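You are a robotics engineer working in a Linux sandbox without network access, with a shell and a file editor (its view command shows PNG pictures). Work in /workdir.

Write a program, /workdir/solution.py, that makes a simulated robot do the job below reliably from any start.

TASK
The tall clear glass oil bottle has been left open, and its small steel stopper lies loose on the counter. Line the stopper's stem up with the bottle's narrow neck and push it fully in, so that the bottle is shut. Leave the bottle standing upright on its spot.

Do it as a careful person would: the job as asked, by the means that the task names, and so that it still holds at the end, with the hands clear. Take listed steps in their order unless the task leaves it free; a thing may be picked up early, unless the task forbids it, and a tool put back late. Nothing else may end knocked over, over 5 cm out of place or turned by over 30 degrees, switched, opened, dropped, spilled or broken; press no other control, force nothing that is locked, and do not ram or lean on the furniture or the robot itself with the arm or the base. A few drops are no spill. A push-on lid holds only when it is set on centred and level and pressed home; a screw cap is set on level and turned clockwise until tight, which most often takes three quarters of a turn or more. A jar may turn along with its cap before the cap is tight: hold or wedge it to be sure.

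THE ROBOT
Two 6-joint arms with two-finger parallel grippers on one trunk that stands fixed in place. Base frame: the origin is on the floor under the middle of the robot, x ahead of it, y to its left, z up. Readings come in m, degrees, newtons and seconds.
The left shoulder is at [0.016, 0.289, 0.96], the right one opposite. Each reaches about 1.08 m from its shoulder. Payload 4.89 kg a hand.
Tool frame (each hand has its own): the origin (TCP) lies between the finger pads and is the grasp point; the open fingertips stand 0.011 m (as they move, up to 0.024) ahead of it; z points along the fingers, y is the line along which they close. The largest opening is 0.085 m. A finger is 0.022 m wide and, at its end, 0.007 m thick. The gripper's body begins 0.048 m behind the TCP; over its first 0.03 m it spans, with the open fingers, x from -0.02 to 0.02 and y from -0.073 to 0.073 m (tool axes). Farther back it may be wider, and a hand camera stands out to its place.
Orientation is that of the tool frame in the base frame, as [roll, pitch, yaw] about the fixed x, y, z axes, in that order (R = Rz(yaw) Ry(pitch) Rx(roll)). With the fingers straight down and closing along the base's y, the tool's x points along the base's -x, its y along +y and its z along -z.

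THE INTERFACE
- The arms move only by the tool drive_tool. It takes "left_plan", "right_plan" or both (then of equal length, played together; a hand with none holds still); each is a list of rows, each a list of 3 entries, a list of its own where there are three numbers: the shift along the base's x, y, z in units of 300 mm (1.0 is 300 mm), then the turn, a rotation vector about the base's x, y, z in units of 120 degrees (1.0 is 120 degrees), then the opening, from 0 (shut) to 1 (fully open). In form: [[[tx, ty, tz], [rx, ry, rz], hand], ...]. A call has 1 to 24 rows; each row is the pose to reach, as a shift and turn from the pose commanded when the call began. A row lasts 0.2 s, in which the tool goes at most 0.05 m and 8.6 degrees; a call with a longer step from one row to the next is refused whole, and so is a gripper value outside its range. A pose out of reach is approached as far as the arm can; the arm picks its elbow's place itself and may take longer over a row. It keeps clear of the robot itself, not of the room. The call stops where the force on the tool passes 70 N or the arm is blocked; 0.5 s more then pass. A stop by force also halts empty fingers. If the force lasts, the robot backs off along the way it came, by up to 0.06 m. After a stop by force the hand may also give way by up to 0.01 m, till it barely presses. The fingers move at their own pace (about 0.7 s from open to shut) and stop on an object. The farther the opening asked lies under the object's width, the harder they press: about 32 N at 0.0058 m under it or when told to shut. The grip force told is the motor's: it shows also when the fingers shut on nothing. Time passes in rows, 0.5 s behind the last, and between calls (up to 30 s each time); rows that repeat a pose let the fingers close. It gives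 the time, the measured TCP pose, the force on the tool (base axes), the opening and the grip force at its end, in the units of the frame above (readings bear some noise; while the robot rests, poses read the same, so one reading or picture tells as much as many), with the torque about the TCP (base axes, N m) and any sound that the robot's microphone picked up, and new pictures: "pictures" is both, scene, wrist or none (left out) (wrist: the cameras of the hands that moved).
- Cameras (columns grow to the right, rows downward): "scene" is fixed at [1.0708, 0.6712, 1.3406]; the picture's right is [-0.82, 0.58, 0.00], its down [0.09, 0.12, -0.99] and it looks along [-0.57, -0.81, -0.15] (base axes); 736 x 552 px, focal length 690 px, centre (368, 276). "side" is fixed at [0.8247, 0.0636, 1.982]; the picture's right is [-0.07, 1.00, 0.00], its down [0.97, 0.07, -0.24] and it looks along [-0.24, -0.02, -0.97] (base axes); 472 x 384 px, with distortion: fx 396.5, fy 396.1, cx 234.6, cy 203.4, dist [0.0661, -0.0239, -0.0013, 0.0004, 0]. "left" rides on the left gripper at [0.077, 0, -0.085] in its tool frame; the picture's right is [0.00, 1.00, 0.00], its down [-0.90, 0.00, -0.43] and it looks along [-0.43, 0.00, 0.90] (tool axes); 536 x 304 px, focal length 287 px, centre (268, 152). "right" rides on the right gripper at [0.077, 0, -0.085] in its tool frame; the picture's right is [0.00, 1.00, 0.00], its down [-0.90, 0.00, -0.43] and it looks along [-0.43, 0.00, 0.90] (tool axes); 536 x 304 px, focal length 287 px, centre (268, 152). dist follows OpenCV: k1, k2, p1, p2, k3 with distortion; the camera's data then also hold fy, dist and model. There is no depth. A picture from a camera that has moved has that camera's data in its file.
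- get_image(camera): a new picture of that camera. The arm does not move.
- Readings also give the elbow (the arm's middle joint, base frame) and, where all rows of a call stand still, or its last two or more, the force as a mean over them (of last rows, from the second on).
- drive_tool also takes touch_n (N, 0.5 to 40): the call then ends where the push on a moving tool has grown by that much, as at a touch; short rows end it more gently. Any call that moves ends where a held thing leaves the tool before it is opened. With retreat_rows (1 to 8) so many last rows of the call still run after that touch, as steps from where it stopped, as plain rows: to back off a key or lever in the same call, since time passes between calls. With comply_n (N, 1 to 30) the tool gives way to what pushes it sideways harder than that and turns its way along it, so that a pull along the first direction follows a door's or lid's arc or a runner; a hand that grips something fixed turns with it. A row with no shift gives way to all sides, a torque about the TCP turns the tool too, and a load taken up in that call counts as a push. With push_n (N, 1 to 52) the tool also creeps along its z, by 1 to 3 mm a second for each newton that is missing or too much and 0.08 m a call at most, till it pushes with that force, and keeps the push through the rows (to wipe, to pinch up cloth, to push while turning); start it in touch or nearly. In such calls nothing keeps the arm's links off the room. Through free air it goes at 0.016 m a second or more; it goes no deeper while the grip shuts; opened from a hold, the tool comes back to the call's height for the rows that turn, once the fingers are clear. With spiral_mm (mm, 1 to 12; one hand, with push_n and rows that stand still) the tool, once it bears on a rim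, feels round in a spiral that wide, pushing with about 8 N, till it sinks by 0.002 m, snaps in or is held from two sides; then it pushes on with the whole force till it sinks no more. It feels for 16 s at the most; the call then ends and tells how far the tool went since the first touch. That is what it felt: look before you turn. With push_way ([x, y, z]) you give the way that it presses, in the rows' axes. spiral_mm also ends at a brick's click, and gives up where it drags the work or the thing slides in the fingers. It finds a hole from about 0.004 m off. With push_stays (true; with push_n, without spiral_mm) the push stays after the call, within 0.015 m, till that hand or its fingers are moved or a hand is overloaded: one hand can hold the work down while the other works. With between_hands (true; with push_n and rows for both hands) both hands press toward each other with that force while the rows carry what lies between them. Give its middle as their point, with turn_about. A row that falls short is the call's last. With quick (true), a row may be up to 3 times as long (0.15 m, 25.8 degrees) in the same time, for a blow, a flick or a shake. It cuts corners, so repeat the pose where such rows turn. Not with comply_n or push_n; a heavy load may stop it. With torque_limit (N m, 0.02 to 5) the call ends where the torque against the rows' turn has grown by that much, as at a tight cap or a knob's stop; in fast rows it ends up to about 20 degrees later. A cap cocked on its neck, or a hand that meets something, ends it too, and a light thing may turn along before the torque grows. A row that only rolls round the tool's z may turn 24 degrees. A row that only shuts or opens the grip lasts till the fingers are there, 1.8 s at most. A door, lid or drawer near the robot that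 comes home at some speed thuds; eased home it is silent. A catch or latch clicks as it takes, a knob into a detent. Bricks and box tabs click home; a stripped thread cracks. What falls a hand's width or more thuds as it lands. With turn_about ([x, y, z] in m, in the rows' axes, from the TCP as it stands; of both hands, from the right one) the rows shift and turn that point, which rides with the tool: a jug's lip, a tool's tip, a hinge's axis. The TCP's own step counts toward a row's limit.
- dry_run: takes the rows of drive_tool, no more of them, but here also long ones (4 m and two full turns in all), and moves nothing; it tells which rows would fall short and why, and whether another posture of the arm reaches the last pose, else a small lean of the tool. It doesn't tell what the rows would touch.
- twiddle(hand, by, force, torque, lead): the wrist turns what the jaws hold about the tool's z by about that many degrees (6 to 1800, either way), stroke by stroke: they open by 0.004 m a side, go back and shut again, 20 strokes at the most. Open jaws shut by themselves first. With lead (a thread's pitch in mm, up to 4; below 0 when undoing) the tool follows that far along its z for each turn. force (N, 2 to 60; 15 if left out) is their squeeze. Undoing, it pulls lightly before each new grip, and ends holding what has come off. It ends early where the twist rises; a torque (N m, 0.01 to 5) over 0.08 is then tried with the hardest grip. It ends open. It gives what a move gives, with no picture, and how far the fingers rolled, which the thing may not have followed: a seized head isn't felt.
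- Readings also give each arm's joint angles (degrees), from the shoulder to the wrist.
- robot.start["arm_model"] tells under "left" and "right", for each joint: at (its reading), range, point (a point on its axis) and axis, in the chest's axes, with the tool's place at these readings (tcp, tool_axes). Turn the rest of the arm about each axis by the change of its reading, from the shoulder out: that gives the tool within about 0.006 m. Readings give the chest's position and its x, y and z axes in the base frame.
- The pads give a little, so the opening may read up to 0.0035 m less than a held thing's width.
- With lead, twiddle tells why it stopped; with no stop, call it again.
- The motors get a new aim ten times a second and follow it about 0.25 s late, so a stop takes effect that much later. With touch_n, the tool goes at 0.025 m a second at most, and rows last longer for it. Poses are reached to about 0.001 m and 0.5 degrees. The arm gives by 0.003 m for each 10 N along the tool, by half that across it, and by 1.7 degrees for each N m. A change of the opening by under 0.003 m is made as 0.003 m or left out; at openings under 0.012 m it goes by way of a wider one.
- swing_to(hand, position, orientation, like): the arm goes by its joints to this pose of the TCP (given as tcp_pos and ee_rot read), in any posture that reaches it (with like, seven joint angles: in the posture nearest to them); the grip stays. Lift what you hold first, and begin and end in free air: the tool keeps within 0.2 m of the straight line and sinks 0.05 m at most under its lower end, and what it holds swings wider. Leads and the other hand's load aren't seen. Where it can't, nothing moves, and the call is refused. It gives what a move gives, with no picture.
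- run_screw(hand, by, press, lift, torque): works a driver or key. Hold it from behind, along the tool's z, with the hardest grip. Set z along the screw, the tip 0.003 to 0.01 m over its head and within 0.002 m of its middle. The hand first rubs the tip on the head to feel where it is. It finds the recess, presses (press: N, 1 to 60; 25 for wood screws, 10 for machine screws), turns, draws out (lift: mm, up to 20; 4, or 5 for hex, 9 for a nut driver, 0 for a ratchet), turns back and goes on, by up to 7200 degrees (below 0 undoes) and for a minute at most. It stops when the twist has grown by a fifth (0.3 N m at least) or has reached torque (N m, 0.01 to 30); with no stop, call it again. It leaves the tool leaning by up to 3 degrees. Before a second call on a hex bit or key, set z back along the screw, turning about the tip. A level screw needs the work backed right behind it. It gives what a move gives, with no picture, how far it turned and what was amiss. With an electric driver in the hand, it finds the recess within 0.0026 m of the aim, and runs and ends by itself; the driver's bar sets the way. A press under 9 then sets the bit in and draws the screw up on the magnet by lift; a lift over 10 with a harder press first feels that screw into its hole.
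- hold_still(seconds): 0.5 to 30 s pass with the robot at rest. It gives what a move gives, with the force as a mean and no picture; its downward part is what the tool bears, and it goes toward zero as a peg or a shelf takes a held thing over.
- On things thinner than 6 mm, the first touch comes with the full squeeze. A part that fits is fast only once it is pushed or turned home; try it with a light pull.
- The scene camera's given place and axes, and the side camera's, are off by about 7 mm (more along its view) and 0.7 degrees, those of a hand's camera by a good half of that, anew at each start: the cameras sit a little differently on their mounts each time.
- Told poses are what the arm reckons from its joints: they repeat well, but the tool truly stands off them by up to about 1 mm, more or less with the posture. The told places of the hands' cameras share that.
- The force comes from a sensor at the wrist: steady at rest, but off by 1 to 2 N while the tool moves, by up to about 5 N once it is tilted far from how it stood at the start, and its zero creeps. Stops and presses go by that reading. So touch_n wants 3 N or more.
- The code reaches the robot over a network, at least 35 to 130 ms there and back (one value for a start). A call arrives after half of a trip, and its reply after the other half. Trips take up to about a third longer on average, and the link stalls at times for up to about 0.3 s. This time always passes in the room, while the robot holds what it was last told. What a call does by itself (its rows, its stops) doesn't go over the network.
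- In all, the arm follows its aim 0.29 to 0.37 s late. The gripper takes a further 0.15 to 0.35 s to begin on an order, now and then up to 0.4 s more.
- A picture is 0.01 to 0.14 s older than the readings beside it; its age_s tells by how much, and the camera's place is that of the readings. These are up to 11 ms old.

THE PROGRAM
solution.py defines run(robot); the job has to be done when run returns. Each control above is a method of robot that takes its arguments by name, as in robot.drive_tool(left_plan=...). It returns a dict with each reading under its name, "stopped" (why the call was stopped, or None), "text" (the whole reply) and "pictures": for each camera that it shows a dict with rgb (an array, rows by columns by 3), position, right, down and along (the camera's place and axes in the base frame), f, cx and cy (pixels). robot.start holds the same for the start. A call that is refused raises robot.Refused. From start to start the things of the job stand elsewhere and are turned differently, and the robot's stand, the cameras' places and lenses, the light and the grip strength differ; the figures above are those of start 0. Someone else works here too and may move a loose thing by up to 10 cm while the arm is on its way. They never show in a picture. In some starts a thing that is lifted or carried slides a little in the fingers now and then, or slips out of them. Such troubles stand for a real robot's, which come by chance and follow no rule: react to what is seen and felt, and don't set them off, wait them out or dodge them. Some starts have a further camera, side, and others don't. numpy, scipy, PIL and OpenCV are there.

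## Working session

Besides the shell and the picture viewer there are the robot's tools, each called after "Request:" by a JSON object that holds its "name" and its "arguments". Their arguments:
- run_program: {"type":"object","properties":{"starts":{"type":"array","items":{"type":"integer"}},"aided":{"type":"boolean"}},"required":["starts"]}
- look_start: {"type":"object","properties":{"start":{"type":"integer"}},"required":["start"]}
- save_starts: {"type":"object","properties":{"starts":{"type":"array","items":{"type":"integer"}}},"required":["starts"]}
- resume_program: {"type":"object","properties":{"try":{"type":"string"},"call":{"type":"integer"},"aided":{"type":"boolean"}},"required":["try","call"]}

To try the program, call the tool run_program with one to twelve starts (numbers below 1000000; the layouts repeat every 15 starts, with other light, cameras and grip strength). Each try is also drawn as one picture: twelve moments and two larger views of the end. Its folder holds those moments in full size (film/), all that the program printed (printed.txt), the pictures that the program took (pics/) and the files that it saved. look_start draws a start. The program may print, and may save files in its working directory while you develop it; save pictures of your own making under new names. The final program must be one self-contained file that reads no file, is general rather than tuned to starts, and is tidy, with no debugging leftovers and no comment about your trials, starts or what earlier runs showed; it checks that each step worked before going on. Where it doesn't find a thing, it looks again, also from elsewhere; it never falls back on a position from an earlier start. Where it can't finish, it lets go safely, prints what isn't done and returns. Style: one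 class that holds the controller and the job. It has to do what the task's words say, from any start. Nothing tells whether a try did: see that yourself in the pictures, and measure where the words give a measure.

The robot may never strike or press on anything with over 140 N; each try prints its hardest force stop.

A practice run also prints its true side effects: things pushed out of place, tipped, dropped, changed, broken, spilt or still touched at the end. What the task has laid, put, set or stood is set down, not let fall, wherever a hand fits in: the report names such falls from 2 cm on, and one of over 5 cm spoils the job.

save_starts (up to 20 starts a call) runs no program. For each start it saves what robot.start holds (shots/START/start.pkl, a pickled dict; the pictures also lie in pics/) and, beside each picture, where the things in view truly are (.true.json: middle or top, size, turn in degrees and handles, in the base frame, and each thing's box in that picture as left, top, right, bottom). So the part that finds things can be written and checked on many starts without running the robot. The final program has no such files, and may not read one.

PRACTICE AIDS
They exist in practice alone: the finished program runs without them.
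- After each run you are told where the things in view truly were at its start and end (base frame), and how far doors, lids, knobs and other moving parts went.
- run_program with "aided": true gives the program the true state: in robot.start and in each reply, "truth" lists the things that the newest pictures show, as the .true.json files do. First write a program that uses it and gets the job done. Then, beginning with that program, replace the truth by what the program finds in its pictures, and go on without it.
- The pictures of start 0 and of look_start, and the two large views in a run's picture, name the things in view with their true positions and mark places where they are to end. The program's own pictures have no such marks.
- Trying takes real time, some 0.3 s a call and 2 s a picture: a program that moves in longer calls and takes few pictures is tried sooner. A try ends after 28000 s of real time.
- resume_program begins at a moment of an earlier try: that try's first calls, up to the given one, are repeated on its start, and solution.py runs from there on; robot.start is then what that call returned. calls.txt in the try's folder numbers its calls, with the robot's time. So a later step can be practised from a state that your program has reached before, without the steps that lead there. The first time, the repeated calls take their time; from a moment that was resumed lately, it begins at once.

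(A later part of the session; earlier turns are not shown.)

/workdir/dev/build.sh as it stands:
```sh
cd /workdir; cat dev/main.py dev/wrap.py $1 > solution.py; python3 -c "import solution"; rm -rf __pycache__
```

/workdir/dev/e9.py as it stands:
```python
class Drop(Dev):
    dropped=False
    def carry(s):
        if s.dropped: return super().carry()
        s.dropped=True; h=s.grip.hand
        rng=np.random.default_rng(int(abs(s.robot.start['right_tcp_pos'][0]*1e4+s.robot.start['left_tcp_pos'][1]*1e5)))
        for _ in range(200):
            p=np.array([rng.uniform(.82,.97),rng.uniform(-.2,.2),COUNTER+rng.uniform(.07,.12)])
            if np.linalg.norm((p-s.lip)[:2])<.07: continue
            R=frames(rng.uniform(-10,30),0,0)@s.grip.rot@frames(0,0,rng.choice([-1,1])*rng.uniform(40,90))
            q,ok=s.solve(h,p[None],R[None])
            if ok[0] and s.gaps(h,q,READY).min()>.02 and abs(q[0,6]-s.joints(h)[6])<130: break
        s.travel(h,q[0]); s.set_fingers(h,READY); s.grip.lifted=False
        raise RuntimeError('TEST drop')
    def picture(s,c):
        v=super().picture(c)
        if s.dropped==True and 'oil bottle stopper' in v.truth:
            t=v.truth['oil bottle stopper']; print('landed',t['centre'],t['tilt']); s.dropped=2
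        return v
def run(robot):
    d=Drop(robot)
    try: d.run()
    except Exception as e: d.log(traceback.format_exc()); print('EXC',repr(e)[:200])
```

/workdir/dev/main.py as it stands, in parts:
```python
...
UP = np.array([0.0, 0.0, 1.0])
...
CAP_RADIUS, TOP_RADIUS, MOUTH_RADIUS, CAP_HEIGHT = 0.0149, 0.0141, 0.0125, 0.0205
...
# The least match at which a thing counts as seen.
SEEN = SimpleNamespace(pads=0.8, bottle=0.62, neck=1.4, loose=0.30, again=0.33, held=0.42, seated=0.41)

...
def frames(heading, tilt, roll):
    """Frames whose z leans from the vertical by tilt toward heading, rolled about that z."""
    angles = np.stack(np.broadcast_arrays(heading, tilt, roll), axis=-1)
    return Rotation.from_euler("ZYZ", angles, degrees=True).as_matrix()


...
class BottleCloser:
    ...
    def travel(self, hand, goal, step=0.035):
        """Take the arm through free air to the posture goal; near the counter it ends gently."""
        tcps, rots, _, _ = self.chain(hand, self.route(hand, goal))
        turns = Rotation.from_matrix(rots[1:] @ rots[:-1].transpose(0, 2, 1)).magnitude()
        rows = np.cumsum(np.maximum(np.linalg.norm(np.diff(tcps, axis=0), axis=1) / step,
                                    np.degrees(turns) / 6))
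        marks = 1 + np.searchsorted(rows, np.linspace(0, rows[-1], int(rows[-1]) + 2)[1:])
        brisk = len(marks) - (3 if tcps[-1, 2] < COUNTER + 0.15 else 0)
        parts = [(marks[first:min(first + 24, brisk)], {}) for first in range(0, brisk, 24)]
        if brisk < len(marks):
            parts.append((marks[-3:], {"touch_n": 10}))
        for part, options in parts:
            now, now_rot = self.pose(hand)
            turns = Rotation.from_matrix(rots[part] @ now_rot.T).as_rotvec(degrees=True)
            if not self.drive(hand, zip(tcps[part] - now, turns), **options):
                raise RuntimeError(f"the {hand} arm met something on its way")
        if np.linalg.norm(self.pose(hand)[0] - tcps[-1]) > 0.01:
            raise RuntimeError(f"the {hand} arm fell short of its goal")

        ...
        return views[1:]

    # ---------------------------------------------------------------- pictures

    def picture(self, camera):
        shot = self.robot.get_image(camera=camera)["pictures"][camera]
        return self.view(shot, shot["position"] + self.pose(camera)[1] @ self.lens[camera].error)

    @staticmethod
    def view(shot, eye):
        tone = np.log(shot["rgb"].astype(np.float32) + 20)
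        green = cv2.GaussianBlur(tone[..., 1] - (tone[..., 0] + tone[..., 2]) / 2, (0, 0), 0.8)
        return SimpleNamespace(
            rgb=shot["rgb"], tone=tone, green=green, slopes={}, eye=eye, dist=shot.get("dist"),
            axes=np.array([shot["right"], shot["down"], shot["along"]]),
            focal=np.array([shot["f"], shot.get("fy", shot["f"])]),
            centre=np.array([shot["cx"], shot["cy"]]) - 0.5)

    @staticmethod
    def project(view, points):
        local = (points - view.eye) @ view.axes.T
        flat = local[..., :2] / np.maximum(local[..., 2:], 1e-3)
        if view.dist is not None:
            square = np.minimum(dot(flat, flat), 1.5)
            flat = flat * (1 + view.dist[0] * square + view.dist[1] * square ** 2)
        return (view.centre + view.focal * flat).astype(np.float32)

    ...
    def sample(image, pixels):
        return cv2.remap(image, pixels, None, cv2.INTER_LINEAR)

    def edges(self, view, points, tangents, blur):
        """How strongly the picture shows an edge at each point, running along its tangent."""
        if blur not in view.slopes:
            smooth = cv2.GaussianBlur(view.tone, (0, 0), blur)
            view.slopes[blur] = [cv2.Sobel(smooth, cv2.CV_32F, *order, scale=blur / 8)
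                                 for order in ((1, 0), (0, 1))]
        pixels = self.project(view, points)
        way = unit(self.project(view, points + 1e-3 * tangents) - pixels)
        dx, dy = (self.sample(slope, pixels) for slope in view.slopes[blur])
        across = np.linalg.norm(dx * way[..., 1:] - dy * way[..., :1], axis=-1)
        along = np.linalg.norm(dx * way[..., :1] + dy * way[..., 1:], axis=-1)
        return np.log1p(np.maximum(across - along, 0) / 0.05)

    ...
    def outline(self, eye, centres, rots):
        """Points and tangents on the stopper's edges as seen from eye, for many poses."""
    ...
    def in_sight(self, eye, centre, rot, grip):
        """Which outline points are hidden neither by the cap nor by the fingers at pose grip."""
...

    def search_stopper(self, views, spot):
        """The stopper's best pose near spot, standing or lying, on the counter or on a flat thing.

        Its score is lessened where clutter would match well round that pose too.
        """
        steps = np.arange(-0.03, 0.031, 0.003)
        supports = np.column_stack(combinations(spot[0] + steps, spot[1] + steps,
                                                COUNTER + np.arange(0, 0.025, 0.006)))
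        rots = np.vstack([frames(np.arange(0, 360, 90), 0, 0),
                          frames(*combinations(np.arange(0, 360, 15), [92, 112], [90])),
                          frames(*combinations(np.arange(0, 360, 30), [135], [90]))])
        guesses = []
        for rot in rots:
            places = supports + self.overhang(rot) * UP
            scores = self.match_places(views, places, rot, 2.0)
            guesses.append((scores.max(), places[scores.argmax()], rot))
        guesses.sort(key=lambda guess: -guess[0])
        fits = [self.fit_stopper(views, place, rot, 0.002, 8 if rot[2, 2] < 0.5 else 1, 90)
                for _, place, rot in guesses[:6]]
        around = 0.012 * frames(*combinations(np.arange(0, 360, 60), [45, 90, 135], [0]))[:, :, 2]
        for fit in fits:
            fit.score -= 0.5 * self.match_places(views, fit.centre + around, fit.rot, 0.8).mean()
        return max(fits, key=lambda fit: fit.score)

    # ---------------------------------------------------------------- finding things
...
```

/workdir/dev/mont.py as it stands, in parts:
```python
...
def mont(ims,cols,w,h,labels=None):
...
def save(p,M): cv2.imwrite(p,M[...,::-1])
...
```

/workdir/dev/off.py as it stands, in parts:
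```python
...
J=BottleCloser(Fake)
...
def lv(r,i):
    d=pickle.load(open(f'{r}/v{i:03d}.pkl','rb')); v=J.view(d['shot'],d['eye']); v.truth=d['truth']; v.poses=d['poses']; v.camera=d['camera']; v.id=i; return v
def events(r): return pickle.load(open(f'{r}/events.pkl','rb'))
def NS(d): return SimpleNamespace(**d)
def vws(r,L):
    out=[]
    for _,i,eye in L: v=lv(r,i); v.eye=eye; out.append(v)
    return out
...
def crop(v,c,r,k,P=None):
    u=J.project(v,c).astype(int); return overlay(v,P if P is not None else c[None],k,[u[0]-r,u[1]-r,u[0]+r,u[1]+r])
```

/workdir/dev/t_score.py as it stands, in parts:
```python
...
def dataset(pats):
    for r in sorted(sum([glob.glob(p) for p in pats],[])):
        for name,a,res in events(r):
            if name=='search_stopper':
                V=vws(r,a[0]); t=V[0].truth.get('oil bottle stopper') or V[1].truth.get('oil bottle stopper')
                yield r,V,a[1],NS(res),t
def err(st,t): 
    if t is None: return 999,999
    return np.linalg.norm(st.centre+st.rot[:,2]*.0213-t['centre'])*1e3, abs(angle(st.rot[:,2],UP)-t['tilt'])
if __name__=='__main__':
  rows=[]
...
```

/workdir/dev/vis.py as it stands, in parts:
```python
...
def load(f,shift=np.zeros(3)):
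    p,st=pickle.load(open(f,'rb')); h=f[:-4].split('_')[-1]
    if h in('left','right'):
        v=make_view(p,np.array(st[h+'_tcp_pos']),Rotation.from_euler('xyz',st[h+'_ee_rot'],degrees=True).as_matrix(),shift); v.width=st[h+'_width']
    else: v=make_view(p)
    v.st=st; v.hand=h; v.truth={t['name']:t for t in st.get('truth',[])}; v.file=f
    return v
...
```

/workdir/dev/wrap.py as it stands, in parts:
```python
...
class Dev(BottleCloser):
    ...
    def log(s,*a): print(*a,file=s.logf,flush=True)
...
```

View /workdir/dev/z.png

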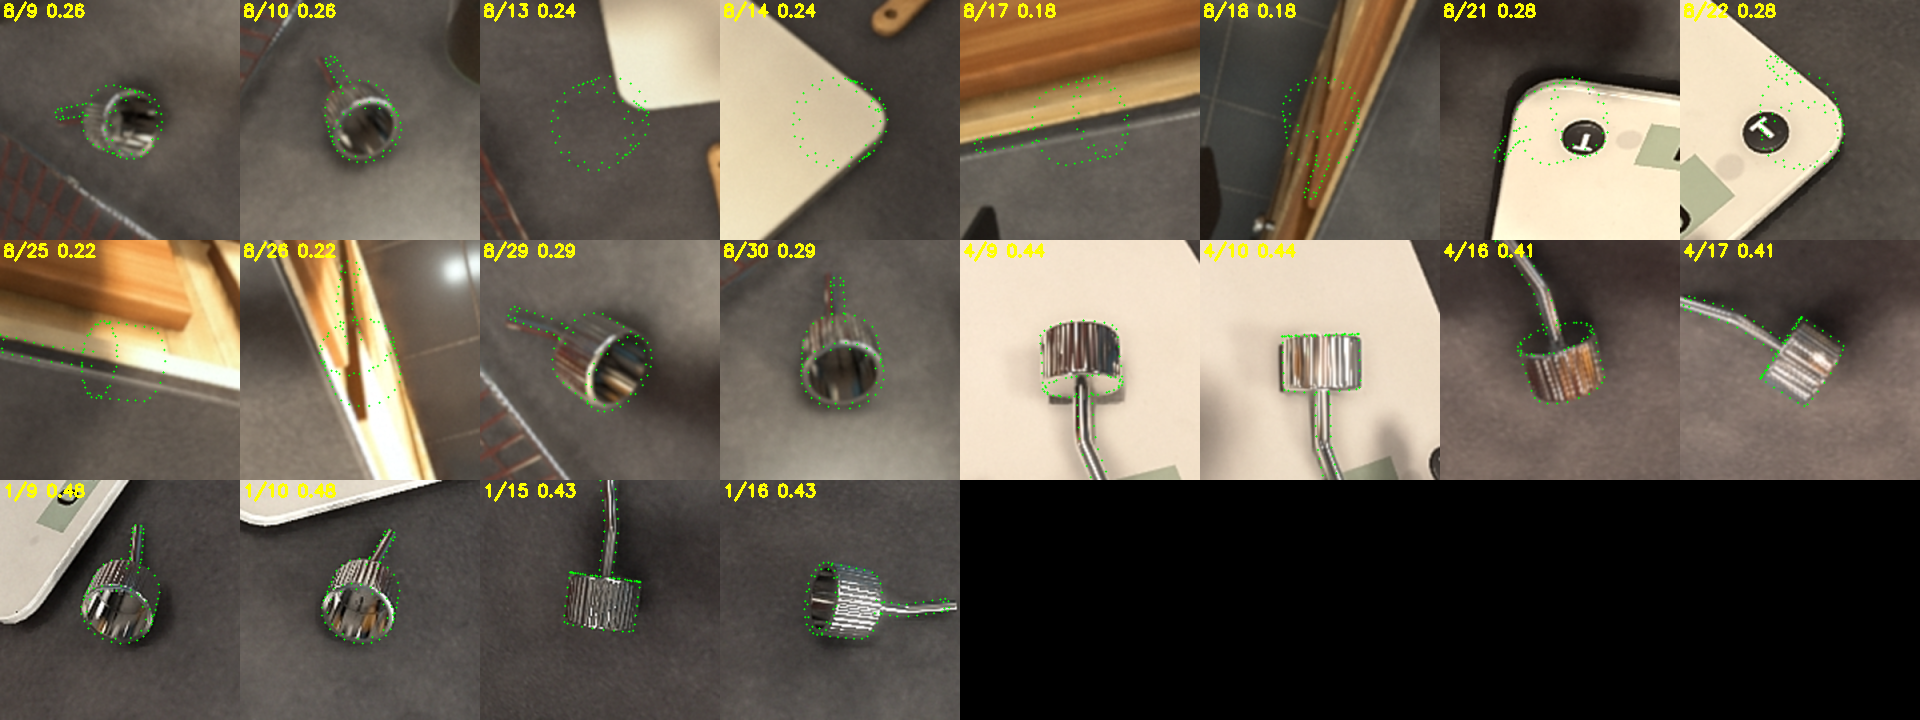

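```bash
cd /workdir; cat > dev/t_set.py <<'E'
from t_score import *
import os
k=int(sys.argv[1]); out=[]; rng=np.random.default_rng(k)
D=list(dataset(sys.argv[3:]))
for i,(r,V,spot,st,t) in enumerate(D):
    if i%2!=k: continue
    spots=[spot]
    # extra false spots: where the close views are busy, away from the stopper
    best=None
    for _ in range(12):
        p=spot+np.r_[rng.uniform(-.06,.12),rng.uniform(-.12,.12),0]
        if t and np.linalg.norm((p-t['centre'])[:2])<.085: continue
        U=[J.project(v,p) for v in V]
        if any(u[0]<50 or u[0]>486 or u[1]<40 or u[1]>215 for u in U): continue
        b=min(v.tone[int(u[1])-25:int(u[1])+25,int(u[0])-25:int(u[0])+25].std() for v,u in zip(V,U))
        if best is None or b>best[0]: best=(b,p)
    if best: spots.append(best[1])
    for p in spots:
        f=J.search_stopper(V,p); e=err(f,t)
        out.append(dict(r=r,views=[('view',v.id,v.eye) for v in V],spot=p,fit=vars(f),err=e,extra=p is not spot))
pickle.dump(out,open(f'dev/set_{sys.argv[2]}{k}.pkl','wb'))
E
export OMP_NUM_THREADS=1 OPENBLAS_NUM_THREADS=1; (python3 dev/t_set.py 0 a 'runs/01[5-8]_*' & python3 dev/t_set.py 1 a 'runs/01[5-8]_*'; wait); ls -la dev/set_*
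```

```text
Still running in the background as job /tmp/bash_jobs.1000/b965ffc6de0e (pid 5013).
```

```bash
cd /workdir; cat > dev/t_feat.py <<'E'
from t_score import *
S=sum([pickle.load(open(f,'rb')) for f in sorted(glob.glob('dev/set_*.pkl'))],[])
def feats(V,st):
    F=[]
    for v in V:
        c,R=st.centre[None],st.rot[None]
        P,T=J.outline(v.eye,c,R); e=np.tanh(J.edges(v,P,T,0.8)[0]/1.4); e2=np.tanh(J.edges(v,P,T,1.6)[0]/1.4)
        m=J.in_sight(v.eye,st.centre,st.rot,None)
        u=J.project(v,P)[0]; hull=cv2.convexHull(u[:56].astype(np.int32))
        mask=np.zeros(v.tone.shape[:2],np.uint8); cv2.fillConvexPoly(mask,hull,1)
        inner=cv2.erode(mask,np.ones((5,5)))>0
        ring=(cv2.dilate(mask,np.ones((25,25)))>0)&~(cv2.dilate(mask,np.ones((7,7)))>0)
        dx,dy=v.slopes[0.8]; g=np.sqrt((dx**2+dy**2).sum(2))
        gs=cv2.GaussianBlur(g,(0,0),1.5)
        if inner.sum()<20 or ring.sum()<20: F.append([0]*8); continue
        sect=np.sort(np.r_[e[:24].reshape(6,4).mean(1)+e[24:36].reshape(6,2).mean(1)]/2)
        F.append([sect[:3].mean(), np.log(np.percentile(gs[inner],25)), np.log(np.median(gs[inner])), np.log(np.median(gs[ring])), np.log(np.percentile(gs[ring],25)),
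                  v.tone[inner].mean(1).std(), np.log(np.percentile(gs[inner],10)), e2[m].mean()])
    return np.array(F)
if __name__=='__main__':
    X=[];Y=[];N=[]
    for d in S:
        e=d['err']; 
        if 14<=e[0]<60 or (e[0]<14 and e[1]>=15): continue
        V=vws(d['r'],d['views']); st=NS(d['fit']); F=feats(V,st)
        X.append(np.r_[st.score,F.mean(0),F.min(0)]); Y.append(e[0]<14); N.append((d['r'][5:],V[0].id,d['extra']))
    pickle.dump((np.array(X),np.array(Y),N),open('dev/feat.pkl','wb'))
    X=np.array(X);Y=np.array(Y); print(Y.sum(),(~Y).sum())
    for j in range(X.shape[1]): print(j,'T',np.percentile(X[Y,j],[0,5,50]).round(3),'F',np.percentile(X[~Y,j],[50,95,100]).round(3))
    for nm,z in dict(a=X[:,2]-X[:,4],b=X[:,3]-X[:,4],c=X[:,7]-X[:,4],d=X[:,2]-X[:,5]).items(): print(nm,'T',np.percentile(z[Y],[0,5,50]).round(3),'F',np.percentile(z[~Y],[50,95,100]).round(3))
E
python3 dev/t_feat.py
```

```text
71 87
0 T [0.26 0.34 0.39] F [0.25 0.33 0.38]
1 T [0.12 0.21 0.4 ] F [0.06 0.19 0.58]
2 T [-3.61 -3.43 -2.86] F [-4.37 -3.18 -2.75]
3 T [-3.11 -2.95 -2.54] F [-3.7  -2.67 -2.49]
4 T [-4.83 -4.04 -3.85] F [-3.75 -2.94 -2.52]
5 T [-5.49 -4.35 -4.16] F [-4.44 -3.49 -3.27]
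6 T [0.2  0.22 0.3 ] F [0.29 0.54 0.62]
7 T [-4.49 -4.17 -3.59] F [-4.67 -3.62 -3.01]
8 T [0.43 0.46 0.54] F [0.35 0.45 0.48]
9 T [0.04 0.11 0.33] F [0.03 0.09 0.48]
10 T [-3.67 -3.53 -3.21] F [-4.78 -3.4  -2.81]
11 T [-3.13 -3.07 -2.67] F [-4.11 -2.81 -2.52]
12 T [-4.91 -4.12 -3.93] F [-3.97 -3.06 -2.67]
13 T [-5.68 -4.44 -4.22] F [-4.6  -3.59 -3.37]
14 T [0.17 0.2  0.27] F [0.2  0.49 0.6 ]
15 T [-6.18 -5.33 -3.65] F [-5.37 -3.84 -3.11]
16 T [0.4  0.41 0.51] F [0.28 0.41 0.44]
a T [0.36 0.41 0.69] F [-0.57  0.03  0.21]
b T [0.78 0.9  1.17] F [-0.01  0.92  1.08]
c T [-0.53 -0.2   0.26] F [-0.98 -0.32 -0.15]
d T [0.56 0.61 1.23] F [0.01 1.05 2.46]
```

```bash
cd /workdir; cat > dev/z.py <<'E'
import pickle,numpy as np
X,Y,N=pickle.load(open('dev/feat.pkl','rb')); a=X[:,2]-X[:,4]; amin=X[:,10]-X[:,4]
for w in (0.05,.1,.15,.2):
    z=X[:,0]+w*a; print(w,np.sort(z[Y])[:4].round(3),np.sort(z[~Y])[-5:].round(3))
z=X[:,0]+.1*a
for i in np.argsort(-z):
    if (Y[i] and z[i]<.39) or (not Y[i] and z[i]>.27): print(Y[i],N[i],z[i].round(3),X[i,0].round(3),a[i].round(2),X[i,1].round(2),X[i,2].round(2),X[i,4].round(2))
E
python3 dev/z.py
```

```text
0.05 [0.329 0.346 0.362 0.363] [0.308 0.319 0.33  0.341 0.357]
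0.1 [0.388 0.389 0.392 0.397] [0.291 0.304 0.322 0.327 0.34 ]
0.15 [0.411 0.414 0.421 0.423] [0.274 0.275 0.315 0.324 0.335]
0.2 [0.434 0.44  0.442 0.446] [0.273 0.277 0.307 0.307 0.343]
True ('015_start24', 2, False) 0.389 0.337 0.51 0.35 -3.28 -3.79
True ('016_start7', 4, False) 0.388 0.342 0.46 0.33 -3.21 -3.67
False ('017_start3', 36, True) 0.34 0.374 -0.34 0.09 -4.04 -3.7
False ('017_start1', 4, True) 0.327 0.311 0.16 0.12 -3.65 -3.82
False ('017_start3', 23, True) 0.322 0.337 -0.15 0.03 -4.55 -4.4
False ('017_start3', 9, True) 0.304 0.377 -0.73 0.07 -4.69 -3.95
False ('017_start4', 14, True) 0.291 0.324 -0.33 0.05 -4.58 -4.25
False ('017_start1', 15, True) 0.28 0.293 -0.13 0.38 -3.04 -2.91
False ('017_start1', 42, False) 0.276 0.278 -0.03 0.08 -3.44 -3.41
False ('017_start2', 4, True) 0.272 0.268 0.04 0.13 -2.75 -2.79
False ('017_start3', 14, True) 0.27 0.329 -0.59 0.06 -4.36 -3.78
```

```bash
cd /workdir; python3 - <<'E'
p='dev/main.py'; s=open(p).read()
def rep(a,b,n=1):
    global s
    assert s.count(a)==n,(s.count(a),a)
    s=s.replace(a,b)
rep('''    def edges(self, view, points, tangents, blur):
        """How strongly the picture shows an edge at each point, running along its tangent."""
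        if blur not in view.slopes:
            smooth = cv2.GaussianBlur(view.tone, (0, 0), blur)
            view.slopes[blur] = [cv2.Sobel(smooth, cv2.CV_32F, *order, scale=blur / 8)
                                 for order in ((1, 0), (0, 1))]
''','''    @staticmethod
    def slopes(view, blur):
        if blur not in view.slopes:
            smooth = cv2.GaussianBlur(view.tone, (0, 0), blur)
            view.slopes[blur] = [cv2.Sobel(smooth, cv2.CV_32F, *order, scale=blur / 8)
                                 for order in ((1, 0), (0, 1))]
        return view.slopes[blur]

    def edges(self, view, points, tangents, blur):
        """How strongly the picture shows an edge at each point, running along its tangent."""
''')
rep("for slope in view.slopes[blur])","for slope in self.slopes(view, blur))")
rep('''    def search_stopper(self''','''    def glitter(self, view, centre):
        """How much busier the picture is all over a cap at centre than round it, as a logarithm."""
        busy = cv2.GaussianBlur(np.linalg.norm(np.dstack(self.slopes(view, 0.8)), axis=2), (0, 0), 1.5)
        ways = frames(np.arange(0, 360, 10), 90, 0)[:, :, 2] @ view.axes
        inside, outside = (self.sample(busy, self.project(view, centre + np.multiply.outer(radii, ways)))
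                           for radii in CAP_RADIUS * np.array([[0.35, 0.6, 0.8], [1.35, 1.5, 1.7]]))
        return np.log((np.percentile(inside, 25) + 1e-3) / (np.median(outside) + 1e-3))

    def search_stopper(self''')
rep('''        Its score is lessened where clutter would match well round that pose too.
''','''        Its score gains by the glitter of the knurled steel, and loses where clutter matches as well.
''')
rep('''fit.rot, 0.8).mean()
''','''fit.rot, 0.8).mean()
            fit.score += 0.15 * np.mean([self.glitter(view, fit.centre) for view in views])
''')
rep('''raise RuntimeError(f"the {hand} arm met something on its way")''','''raise RuntimeError(self.state["stopped"])''')
open(p,'w').write(s)
E
cat > dev/z.py <<'E'
from t_feat import *
R=[]
for d in S:
    e=d['err']
    if 14<=e[0]<60 or (e[0]<14 and e[1]>=15): continue
    V=vws(d['r'],d['views']); st=NS(d['fit']); g=np.mean([J.glitter(v,st.centre) for v in V]); R.append((e[0]<14,st.score,g))
R=np.array(R); Y=R[:,0]>0
print(np.sort(R[Y,2])[:5],np.sort(R[~Y,2])[-5:])
for w in (.1,.15,.2):
    z=R[:,1]+w*R[:,2]; print(w,np.sort(z[Y])[:4].round(3).tolist(),np.sort(z[~Y])[-5:].round(3).tolist())
E
python3 dev/z.py
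```

```text
[0.02 0.14 0.22 0.27 0.31] [0.05 0.08 0.19 0.21 0.37]
0.1 [0.379, 0.386, 0.391, 0.391] [0.284, 0.284, 0.287, 0.308, 0.34]
0.15 [0.4, 0.407, 0.408, 0.41] [0.28, 0.285, 0.285, 0.326, 0.341]
0.2 [0.408, 0.421, 0.425, 0.428] [0.276, 0.284, 0.288, 0.343, 0.344]
```

```bash
cd /workdir; sed -i 's/loose=0.30, again=0.33, held=0.42/loose=0.36, again=0.28, held=0.35/' dev/main.py; sh dev/build.sh dev/e9.py; cat > dev/stat.py <<'E'
import sys,glob,re
for r in sorted(sum([glob.glob(p) for p in sys.argv[1:]],[])):
    L=open(r+'/log.txt').read().split('\n'); o=[]; fs=[]; pokes=0
    for l in L:
        sc=re.findall(r'score=([-\d.]+)\}? ?(?:depth=([-\d.e]+)\})? \[[\d.]+s\]$',l)
        if l.startswith('search_stopper') and sc: o.append('S%.2f'%float(sc[-1][0]))
        if l.startswith('locate_again') and sc: o.append('a%.2f'%float(sc[-1][0]))
        if l.startswith('fit_stopper') and sc: fs.append(float(sc[-1][0]))
        if l.startswith('fit_neck'): o.append('n%.1f'%float(re.findall(r' ([-\d.]+)\) \[',l)[-1])); fs=[]
        if l.startswith('measure') and fs: o.append('h%.2f'%max(fs))
        if "6 {'touch_n': 4}" in l: pokes+=1
        if l.startswith('feel_for_neck'): o.append('P%d%s'%(pokes,'' if 'True' in l else '!')); pokes=0
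        if l.startswith('stopper_on_neck'): o.append('N%.2f/%.1f'%(float(sc[-1][0]),1e3*float(sc[-1][1])) if sc else 'N-')
        if 'held thing left' in l: o.append('SLIP')
        if l.startswith('set_down'): o.append('down')
        if l.startswith('press_again'): o.append('again')
        if 'RAISED' in l: o.append('x:'+l.split()[0])
    print(r[5:],*o)
E
mv dev/stat.py dev/st.py; python3 dev/st.py 'runs/018_*'
```

```text
018_start11 S0.44 a0.56 S0.48 a0.54 x:pick down S0.43 a0.57 n2.2 h0.59 P2 N0.47/16.5
018_start12 S0.38 a0.49 SLIP down S0.40 a0.57 n2.3 h0.68 n2.4 h0.66 P1 N0.53/16.7
018_start13 S0.17 S0.45 a0.53 S0.36 a0.40 x:carry down S0.35 a0.48 n2.6 h0.63 P2 N0.51/17.1
018_start14 S0.41 a0.52 S0.44 a0.61 x:carry down S0.41 a0.56 n2.3 h0.60 n2.2 h0.58 P3 N0.45/15.0
018_start8 S0.37 a0.45 S0.26 S0.24 S0.18 S0.28 S0.22 S0.29
018_start9 S0.34 a0.48 S0.39 a0.44 x:carry down S0.47 a0.48 n2.4 h0.66 P4 N0.54/15.4
```

Request:
{"name": "run_program", "arguments": {"starts": [8,1,2,3,4,6,10,0], "aided": true}}

```text
start 8: the program ran to its end; ended at 224 s after 97 calls; force stops 0; side effects: none; picture: runs/019_start8/film.png
truly, at the start (base frame, m): glass oil bottle middle [0.868, 0.06, 1.048], turned 160.0 degrees
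truly, at the end (base frame, m): glass oil bottle middle [0.868, 0.06, 1.048], turned 160.0 degrees
truly, parts that move: cutlery drawer slides from 0 (shut) to 420 (open) mm: 0 at the start, 0 to 0 on the way, 0 at the end; kitchen scale tare button slides from 0 (shut) to 2 (open) mm: -0 at the start, -0 to -0 on the way, -0 at the end; dial turns from 0 (shut) to 355 (open) degrees: 0 at the start, 0 to 0 on the way, 0 at the end; mixing drawer slides from 0 (shut) to 420 (open) mm: 0 at the start, 0 to 0 on the way, 0 at the end; pantry drawer slides from 0 (shut) to 420 (open) mm: 0 at the start, 0 to 0 on the way, 0 at the end
Trying again: TEST drop.
No close view: the left camera can't get a view.
No close view: the right camera can't get a view.
landed [0.945, 0.106, 0.926] 103
Giving up: the stopper isn't seen within reach.
Not done: the stopper isn't seen to be home in the bottle.

start 1: the program ran to its end; ended at 157 s after 69 calls; force stops 0; side effects: none; picture: runs/019_start1/film.png
truly, at the start (base frame, m): glass oil bottle middle [0.95, 0.02, 1.048], turned -42.0 degrees
truly, at the end (base frame, m): glass oil bottle middle [0.95, 0.02, 1.048], turned -42.0 degrees; oil bottle stopper middle [0.95, 0.02, 1.197], turned 113.0 degrees
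truly, parts that move: cutlery drawer slides from 0 (shut) to 420 (open) mm: 0 at the start, 0 to 0 on the way, 0 at the end; kitchen scale tare button slides from 0 (shut) to 2 (open) mm: -0 at the start, -0 to -0 on the way, -0 at the end; dial turns from 0 (shut) to 355 (open) degrees: 0 at the start, 0 to 0 on the way, 0 at the end
Trying again: TEST drop.
landed [1.03, 0.164, 0.936] 75
The bottle is shut.

start 2: the program ran to its end; ended at 280 s after 115 calls; force stops 0; side effects: none; picture: runs/019_start2/film.png
truly, at the start (base frame, m): glass oil bottle middle [0.877, 0.16, 1.048], turned 86.0 degrees
truly, at the end (base frame, m): glass oil bottle middle [0.877, 0.16, 1.048], turned 86.0 degrees; oil bottle stopper middle [0.877, 0.16, 1.197], turned -136.0 degrees
truly, parts that move: cutlery drawer slides from 0 (shut) to 420 (open) mm: 0 at the start, 0 to 0 on the way, 0 at the end; kitchen scale tare button slides from 0 (shut) to 2 (open) mm: -0 at the start, -0 to -0 on the way, -0 at the end; linen drawer slides from 0 (shut) to 420 (open) mm: 0 at the start, 0 to 0 on the way, 0 at the end
Trying again: TEST drop.
landed [0.998, -0.128, 0.922] 116
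Trying again: the hand met something on its way to the stopper.
Trying again: the stopper can't be stood on the neck from this grasp.
The bottle is shut.

start 3: the program ran to its end; ended at 459 s after 179 calls; force stops 0; side effects: none; picture: runs/019_start3/film.png
truly, at the start (base frame, m): glass oil bottle middle [0.915, 0.135, 1.048], turned 110.0 degrees
truly, at the end (base frame, m): glass oil bottle middle [0.915, 0.135, 1.048], turned 109.0 degrees; oil bottle stopper middle [0.915, 0.135, 1.197], turned -175.0 degrees
truly, parts that move: cutlery drawer slides from 0 (shut) to 420 (open) mm: 0 at the start, 0 to 0 on the way, 0 at the end; kitchen scale tare button slides from 0 (shut) to 2 (open) mm: -0 at the start, -0 to -0 on the way, -0 at the end; linen drawer slides from 0 (shut) to 420 (open) mm: 0 at the start, 0 to 0 on the way, 0 at the end; pantry drawer slides from 0 (shut) to 420 (open) mm: 0 at the start, 0 to 0 on the way, 0 at the end
Trying again: TEST drop.
landed [1.01, -0.162, 0.925] 107
Trying again: the hand met something on its way to the stopper.
Trying again: the hand met something on its way to the stopper.
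Trying again: the hand met something on its way to the stopper.
Trying again: the stopper can't be stood on the neck from this grasp.
The bottle is shut.

start 4: the program ran to its end; ended at 306 s after 132 calls; force stops 0; side effects: none; picture: runs/019_start4/film.png
truly, at the start (base frame, m): glass oil bottle middle [0.923, 0.187, 1.048], turned -172.0 degrees
truly, at the end (base frame, m): glass oil bottle middle [0.923, 0.187, 1.048], turned -172.0 degrees; oil bottle stopper middle [0.923, 0.187, 1.197], turned -127.0 degrees
truly, parts that move: cutlery drawer slides from 0 (shut) to 420 (open) mm: 0 at the start, 0 to 0 on the way, 0 at the end; kitchen scale tare button slides from 0 (shut) to 2 (open) mm: -0 at the start, -0 to -0 on the way, -0 at the end; linen drawer slides from 0 (shut) to 420 (open) mm: 0 at the start, 0 to 0 on the way, 0 at the end
Trying again: TEST drop.
landed [0.97, -0.075, 0.922] 116
Trying again: the fingers don't hold the stopper by its cap.
Trying again: the fingers don't hold the stopper by its cap.
The bottle is shut.

start 6: the program ran to its end; ended at 245 s after 104 calls; force stops 0; side effects: oil bottle/cap on the floor; picture: runs/019_start6/film.png
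truly, at the start (base frame, m): glass oil bottle middle [0.927, 0.078, 1.048], turned -116.0 degrees
truly, at the end (base frame, m): glass oil bottle middle [0.927, 0.078, 1.048], turned -116.0 degrees
truly, parts that move: cutlery drawer slides from 0 (shut) to 420 (open) mm: 0 at the start, 0 to 0 on the way, 0 at the end; kitchen scale tare button slides from 0 (shut) to 2 (open) mm: -0 at the start, -0 to -0 on the way, -0 at the end; linen drawer slides from 0 (shut) to 420 (open) mm: 0 at the start, 0 to 0 on the way, 0 at the end; dial turns from 0 (shut) to 355 (open) degrees: 0 at the start, 0 to 0 on the way, 0 at the end; mixing drawer slides from 0 (shut) to 420 (open) mm: 0 at the start, 0 to 0 on the way, 0 at the end
Trying again: TEST drop.
Giving up: the stopper isn't seen within reach.
Not done: the stopper isn't seen to be home in the bottle.

start 10: the program ran to its end; ended at 380 s after 169 calls; force stops 0; side effects: none; picture: runs/019_start10/film.png
truly, at the start (base frame, m): glass oil bottle middle [0.933, 0.002, 1.048], turned 110.0 degrees
truly, at the end (base frame, m): glass oil bottle middle [0.933, 0.002, 1.048], turned 110.0 degrees; oil bottle stopper middle [0.933, 0.002, 1.197], turned -54.0 degrees
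truly, parts that move: cutlery drawer slides from 0 (shut) to 420 (open) mm: 0 at the start, 0 to 0 on the way, 0 at the end; kitchen scale tare button slides from 0 (shut) to 2 (open) mm: -0 at the start, -0 to -0 on the way, -0 at the end
Trying again: stopped in row 4 (left hand): the held thing left the tool; the commanded pose is now the measured one.
landed [0.966, -0.18, 0.922] 116
Trying again: the stopper can't be stood on the neck from this grasp.
Trying again: the stopper isn't seen well in the fingers.
The bottle is shut.

start 0: the program ran to its end; ended at 138 s after 66 calls; force stops 0; side effects: none; picture: runs/019_start0/film.png
truly, at the start (base frame, m): glass oil bottle middle [0.887, 0.124, 1.048], turned 52.0 degrees
truly, at the end (base frame, m): glass oil bottle middle [0.887, 0.124, 1.048], turned 51.0 degrees; oil bottle stopper middle [0.887, 0.124, 1.197], turned -72.0 degrees
truly, parts that move: cutlery drawer slides from 0 (shut) to 420 (open) mm: 0 at the start, 0 to 0 on the way, 0 at the end; kitchen scale tare button slides from 0 (shut) to 2 (open) mm: -0 at the start, -0 to -0 on the way, -0 at the end; linen drawer slides from 0 (shut) to 420 (open) mm: 0 at the start, 0 to 0 on the way, 0 at the end
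Trying again: stopped in row 10 (left hand): the held thing left the tool; the commanded pose is now the measured one.
landed [0.917, -0.028, 0.946] 0
The bottle is shut.
```

```bash
cd /workdir; python3 dev/st.py 'runs/019_*'; grep "likeliest\|search_stopper" runs/019_start8/log.txt | cut -c1-250; for s in 2 3 4; do echo == $s; grep -A3 "^plan_grasp\|^locate_again" runs/019_start$s/log.txt | grep "^plan_grasp\|^locate_again\|touch_n': 5\|RAISED\|^pic.*stopper" | tail -n +4| sed 's/.*->//' | cut -c1-200; done
```

```text
019_start0 S0.50 a0.56 SLIP S0.50 a0.56 n2.1 h0.69 P1 N0.46/14.5
019_start1 S0.45 a0.54 S0.47 a0.46 n2.2 h0.65 P2 N0.50/14.4
019_start10 S0.41 a0.55 SLIP S0.59 a0.39 x:carry down S0.64 a0.39 n2.8 h0.32 x:measure x:line_up down N- S0.63 a0.58 n2.6 h0.48 n2.7 h0.47 P8! n2.7 h0.54 P1 N0.47/15.6
019_start2 S0.48 a0.54 S0.57 a0.48 x:pick S0.54 a0.36 x:carry down S0.68 a0.60 n2.2 h0.52 n2.2 h0.52 P1 N0.44/13.8
019_start3 S0.50 a0.54 S0.67 a0.60 x:pick S0.64 a0.58 x:pick S0.65 a0.57 x:pick S0.64 a0.51 x:carry down S0.66 a0.56 n2.4 h0.63 n2.3 h0.64 P5 N0.49/17.0
019_start4 S0.48 a0.54 S0.54 a0.45 x:pick down S0.57 a0.54 x:pick down S0.59 a0.44 n2.4 h0.56 n2.4 h0.57 P1 N0.42/16.2
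019_start6 S0.48 a0.51 S0.25 S0.17 S0.23 S0.24 S0.23 S0.26
019_start8 S0.46 a0.45 S0.25 S0.23 S0.10 S0.26 S0.15
likeliest_spot ((v2 v3) (None None) ()) -> [ 0.848 -0.072  0.929] [0.1s]
search_stopper ((v4 v5) [ 0.848 -0.072  0.929]) -> {centre=[ 0.8508 -0.0711  0.9222] rot=z[-0.003  0.016  1.   ] score=0.464} [6.9s]
likeliest_spot ((v7 v8) (v2 v3) ()) -> [0.912 0.068 0.929] [0.1s]
likeliest_spot ((v9 v10) (v2 v3) ([0.912 0.068 0.929])) -> [0.98  0.28  0.929] [0.1s]
search_stopper ((v11 v12) [0.98  0.28  0.929]) -> {centre=[0.9944 0.2887 0.9276] rot=z[-0.581 -0.794  0.177] score=0.2536} [6.3s]
likeliest_spot ((v13 v14) (None None) ([0.912 0.068 0.929] [0.98  0.28  0.929])) -> [0.988 0.388 0.929] [0.0s]
search_stopper ((v15 v16) [0.988 0.388 0.929]) -> {centre=[1.0133 0.4142 0.9377] rot=z[ 0.975 -0.061  0.214] score=0.2262} [6.1s]
likeliest_spot ((v17 v18) (None None) ([0.912 0.068 0.929] [0.98  0.28  0.929] [0.988 0.388 0.929])) -> [ 0.992 -0.304  0.929] [0.1s]
search_stopper ((v19 v20) [ 0.992 -0.304  0.929]) -> {centre=[ 0.9752 -0.3     0.957 ] rot=z[ 0.572  0.246 -0.782] score=0.09706} [7.0s]
likeliest_spot ((v21 v22) (None None) ([0.912 0.068 0.929] [0.98  0.28  0.929] [0.988 0.388 0.929] [ 0.992 -0.304  0.929])) -> [0.696 0.292 0.929] [0.0s]
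search_stopper ((v23 v24) [0.696 0.292 0.929]) -> {centre=[0.6849 0.2726 0.9367] rot=z[-0.025  0.001  1.   ] score=0.2636} [6.4s]
likeliest_spot ((v25 v26) (v2 v3) ([0.912 0.068 0.929] [0.98  0.28  0.929] [0.988 0.388 0.929] [ 0.992 -0.304  0.929] [0.696 0.292 0.929])) -> [ 0.964 -0.16   0.946] [0.1s]
search_stopper ((v27 v28) [ 0.964 -0.16   0.946]) -> {centre=[ 0.9438 -0.1721  0.9758] rot=z[ 0.29  -0.547 -0.785] score=0.1542} [7.2s]
== 2
 {hand=right tcp=[ 0.9866 -0.1079  0.9404] rot=z[ 0.542 -0.455 -0.707] before=[  21.   68.    0.   22.  116.  128. -128.] cost=106.3 skew=17.42} [2.3s]
 {centre=[ 0.9909 -0.1126  0.9318] rot=z[ 0.421 -0.809 -0.411] score=0.48} [0.1s]
 drive right 13 {'touch_n': 5} 97.1 [0.9819, -0.105, 0.9545] [-179.7, -45.3, -39.9] F [1.0, -1.4, 2.5] w 0.0551 stopped in row 12 (right hand): the force on the tool changed by as mu 
pick RAISED the hand met something on its way to the stopper
 {hand=right tcp=[ 0.986  -0.1159  0.948 ] rot=z[ 0.175  0.591 -0.787] before=[ -0.  65.   0.  20.  98.  54. -96.] cost=110.8 skew=14.99} [2.6s]
 {centre=[ 0.9893 -0.1099  0.9318] rot=z[ 0.458 -0.787 -0.413] score=0.3646} [0.2s]
 drive right 13 {'touch_n': 5} 148.3 [0.9866, -0.1173, 0.9479] [-160.4, 33.6, -74.1] F [0.5, -1.4, 0.3] w 0.0551  
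 {hand=left tcp=[ 0.8429 -0.0602  0.9395] rot=z[ 0.683  0.183 -0.707] before=[  33.   50.    0.   59.  143.  122. -142.] cost=20.04 skew=3.191} [1.9s]
 {centre=[ 0.8494 -0.0543  0.9315] rot=z[-0.889 -0.307 -0.34 ] score=0.6031} [0.2s]
 drive left 13 {'touch_n': 5} 216.1 [0.8413, -0.0567, 0.9393] [-179.8, -45.2, 15.0] F [0.4, -0.4, 0.0] w 0.0547  
== 3
 {hand=right tcp=[ 1.0076 -0.1851  0.9363] rot=z[ 0.15   0.853 -0.5  ] before=[-10.  71.   0.  20.  92.  30.  91.] cost=87.81 skew=6.646} [2.0s]
 {centre=[ 1.0076 -0.1815  0.9313] rot=z[ 0.061  0.953 -0.297] score=0.5966} [0.1s]
 drive right 13 {'touch_n': 5} 115.9 [1.0044, -0.2001, 0.9518] [-179.9, -59.9, 79.8] F [2.1, 2.3, 3.4] w 0.0552 stopped in row 10 (right hand): the force on the tool changed by as mu 
pick RAISED the hand met something on its way to the stopper
 {hand=right tcp=[ 1.006  -0.1838  0.9399] rot=z[ 0.183  0.683 -0.707] before=[ -6.  68.   0.  19.  95.  46. 102.] cost=90.08 skew=10.57} [2.3s]
 {centre=[ 1.0082 -0.1837  0.9316] rot=z[ 0.06   0.932 -0.356] score=0.584} [0.2s]
 drive right 13 {'touch_n': 5} 180.1 [1.0052, -0.1941, 0.9538] [-179.8, -45.1, 75.0] F [1.0, 2.3, 2.4] w 0.0552 stopped in row 12 (right hand): the force on the tool changed by as mu 
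pick RAISED the hand met something on its way to the stopper
 {hand=right tcp=[ 1.0048 -0.1839  0.9381] rot=z[ 0.346  0.742 -0.574] before=[ -8.  58.   0.  47. 128.  38. 118.] cost=97.55 skew=20.43} [2.0s]
 {centre=[ 1.0075 -0.1822  0.9315] rot=z[ 0.074  0.939 -0.337] score=0.5745} [0.1s]
 drive right 13 {'touch_n': 5} 242.4 [0.9993, -0.1969, 0.9525] [180.0, -54.9, 65.1] F [2.4, 3.0, 3.0] w 0.0552 stopped in row 11 (right hand): the force on the tool changed by as mu 
pick RAISED the hand met something on its way to the stopper
 {hand=right tcp=[ 1.0033 -0.1822  0.9478] rot=z[ 0.239  0.5   -0.832] before=[ -3.  63.   0.  22. 100.  59. -93.] cost=99.12 skew=3.234} [2.4s]
 {centre=[ 1.0084 -0.1818  0.9313] rot=z[ 0.048  0.951 -0.305] score=0.5095} [0.2s]
 drive right 13 {'touch_n': 5} 307.3 [1.0035, -0.1811, 0.9479] [-161.6, 28.6, -80.7] F [1.4, 2.0, 1.4] w 0.0552  
 {hand=left tcp=[ 0.896  -0.0622  0.9447] rot=z[ 0.206 -0.471 -0.858] before=[ 15.  56.   0.  37. 114.  66. 117.] cost=25.46 skew=4.357} [1.5s]
 {centre=[ 0.8988 -0.0711  0.9305] rot=z[-0.062  0.982 -0.177] score=0.5618} [0.2s]
 drive left 13 {'touch_n': 5} 368.3 [0.8953, -0.0643, 0.9441] [-170.4, -29.8, -84.8] F [0.0, 0.9, 2.2] w 0.0561  
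== 4
 {hand=left tcp=[ 0.966  -0.0562  0.938 ] rot=z[ 0.527 -0.628 -0.574] before=[ 12.  58.   0.  53. 159.  59. 156.] cost=89.48 skew=31.03} [2.4s]
 {centre=[ 0.9683 -0.0568  0.9318] rot=z[ 0.112 -0.904 -0.413] score=0.4514} [0.2s]
 drive left 13 {'touch_n': 5} 94.4 [0.9653, -0.0562, 0.9369] [-179.9, -55.0, -50.3] F [-0.3, -2.6, -0.2] w 0.085  
 {hand=left tcp=[ 0.8923 -0.0758  0.9481] rot=z[ 0.463  0.163 -0.871] before=[  29.   67.    0.   15.  102.  112. -101.] cost=51.62 skew=19.26} [3.2s]
 {centre=[ 0.8989 -0.0736  0.9317] rot=z[-0.133 -0.908 -0.398] score=0.5374} [0.1s]
 drive left 13 {'touch_n': 5} 177.1 [0.8925, -0.0756, 0.9478] [162.5, -24.0, 57.5] F [0.2, -0.2, 0.4] w 0.0551  
 {hand=left tcp=[ 0.8865 -0.0713  0.9413] rot=z[ 0.704  0.062 -0.707] before=[  30.   53.    0.   54.  147.  114. -154.] cost=17.97 skew=2.757} [1.5s]
 {centre=[ 0.8976 -0.0711  0.9314] rot=z[-0.921 -0.23  -0.313] score=0.4406} [0.1s]
 drive left 13 {'touch_n': 5} 242.9 [0.889, -0.0732, 0.9388] [-179.9, -45.1, 5.0] F [-0.1, -0.5, 0.3] w 0.0551  
```

```bash
cd /workdir; cat > dev/t_on.py <<'E'
from off import *
ims=[];L=[]
for r in sorted(sum([glob.glob(p) for p in sys.argv[1:]],[])):
    ev=events(r); n=len(glob.glob(r+'/v0*.pkl')); lip=None
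    for name,a,res in ev:
        if name=='fit_neck': lip=res[0]
    if ev[-1][0]=='stopper_on_neck' and ev[-1][2]:
        st=NS(ev[-1][2]); V=[lv(r,n-2),lv(r,n-1)]
        for v in V:
            P=J.outline(v.eye,st.centre[None],st.rot[None])[0][0][J.in_sight(v.eye,st.centre,st.rot,None)]
            ims.append(crop(v,st.centre+.01*UP,55,3,P)); L.append(f'{r[-3:]} {st.score:.2f} {st.depth*1e3:.1f}')
        print(r,lip*1e3,st.centre*1e3,V[0].truth['oil bottle stopper']['centre'])
save('dev/z.png',mont(ims,6,300,300,L))
E
python3 dev/t_on.py 'runs/019_*'
```

```text
runs/019_start0 [ 887.95  124.79 1182.52] [ 889.56  125.28 1178.31] [0.887, 0.124, 1.197]
runs/019_start1 [ 950.74   20.86 1180.65] [ 953.2    21.02 1176.54] [0.95, 0.02, 1.197]
runs/019_start10 [ 931.89    3.73 1181.83] [ 932.03    3.21 1176.51] [0.933, 0.002, 1.197]
runs/019_start2 [ 876.79  159.71 1182.48] [ 877.91  162.17 1178.9 ] [0.877, 0.16, 1.197]
runs/019_start3 [ 915.74  136.56 1182.79] [ 915.    136.03 1176.03] [0.915, 0.135, 1.197]
runs/019_start4 [ 921.83  185.12 1182.68] [ 921.63  185.77 1176.74] [0.923, 0.187, 1.197]
```

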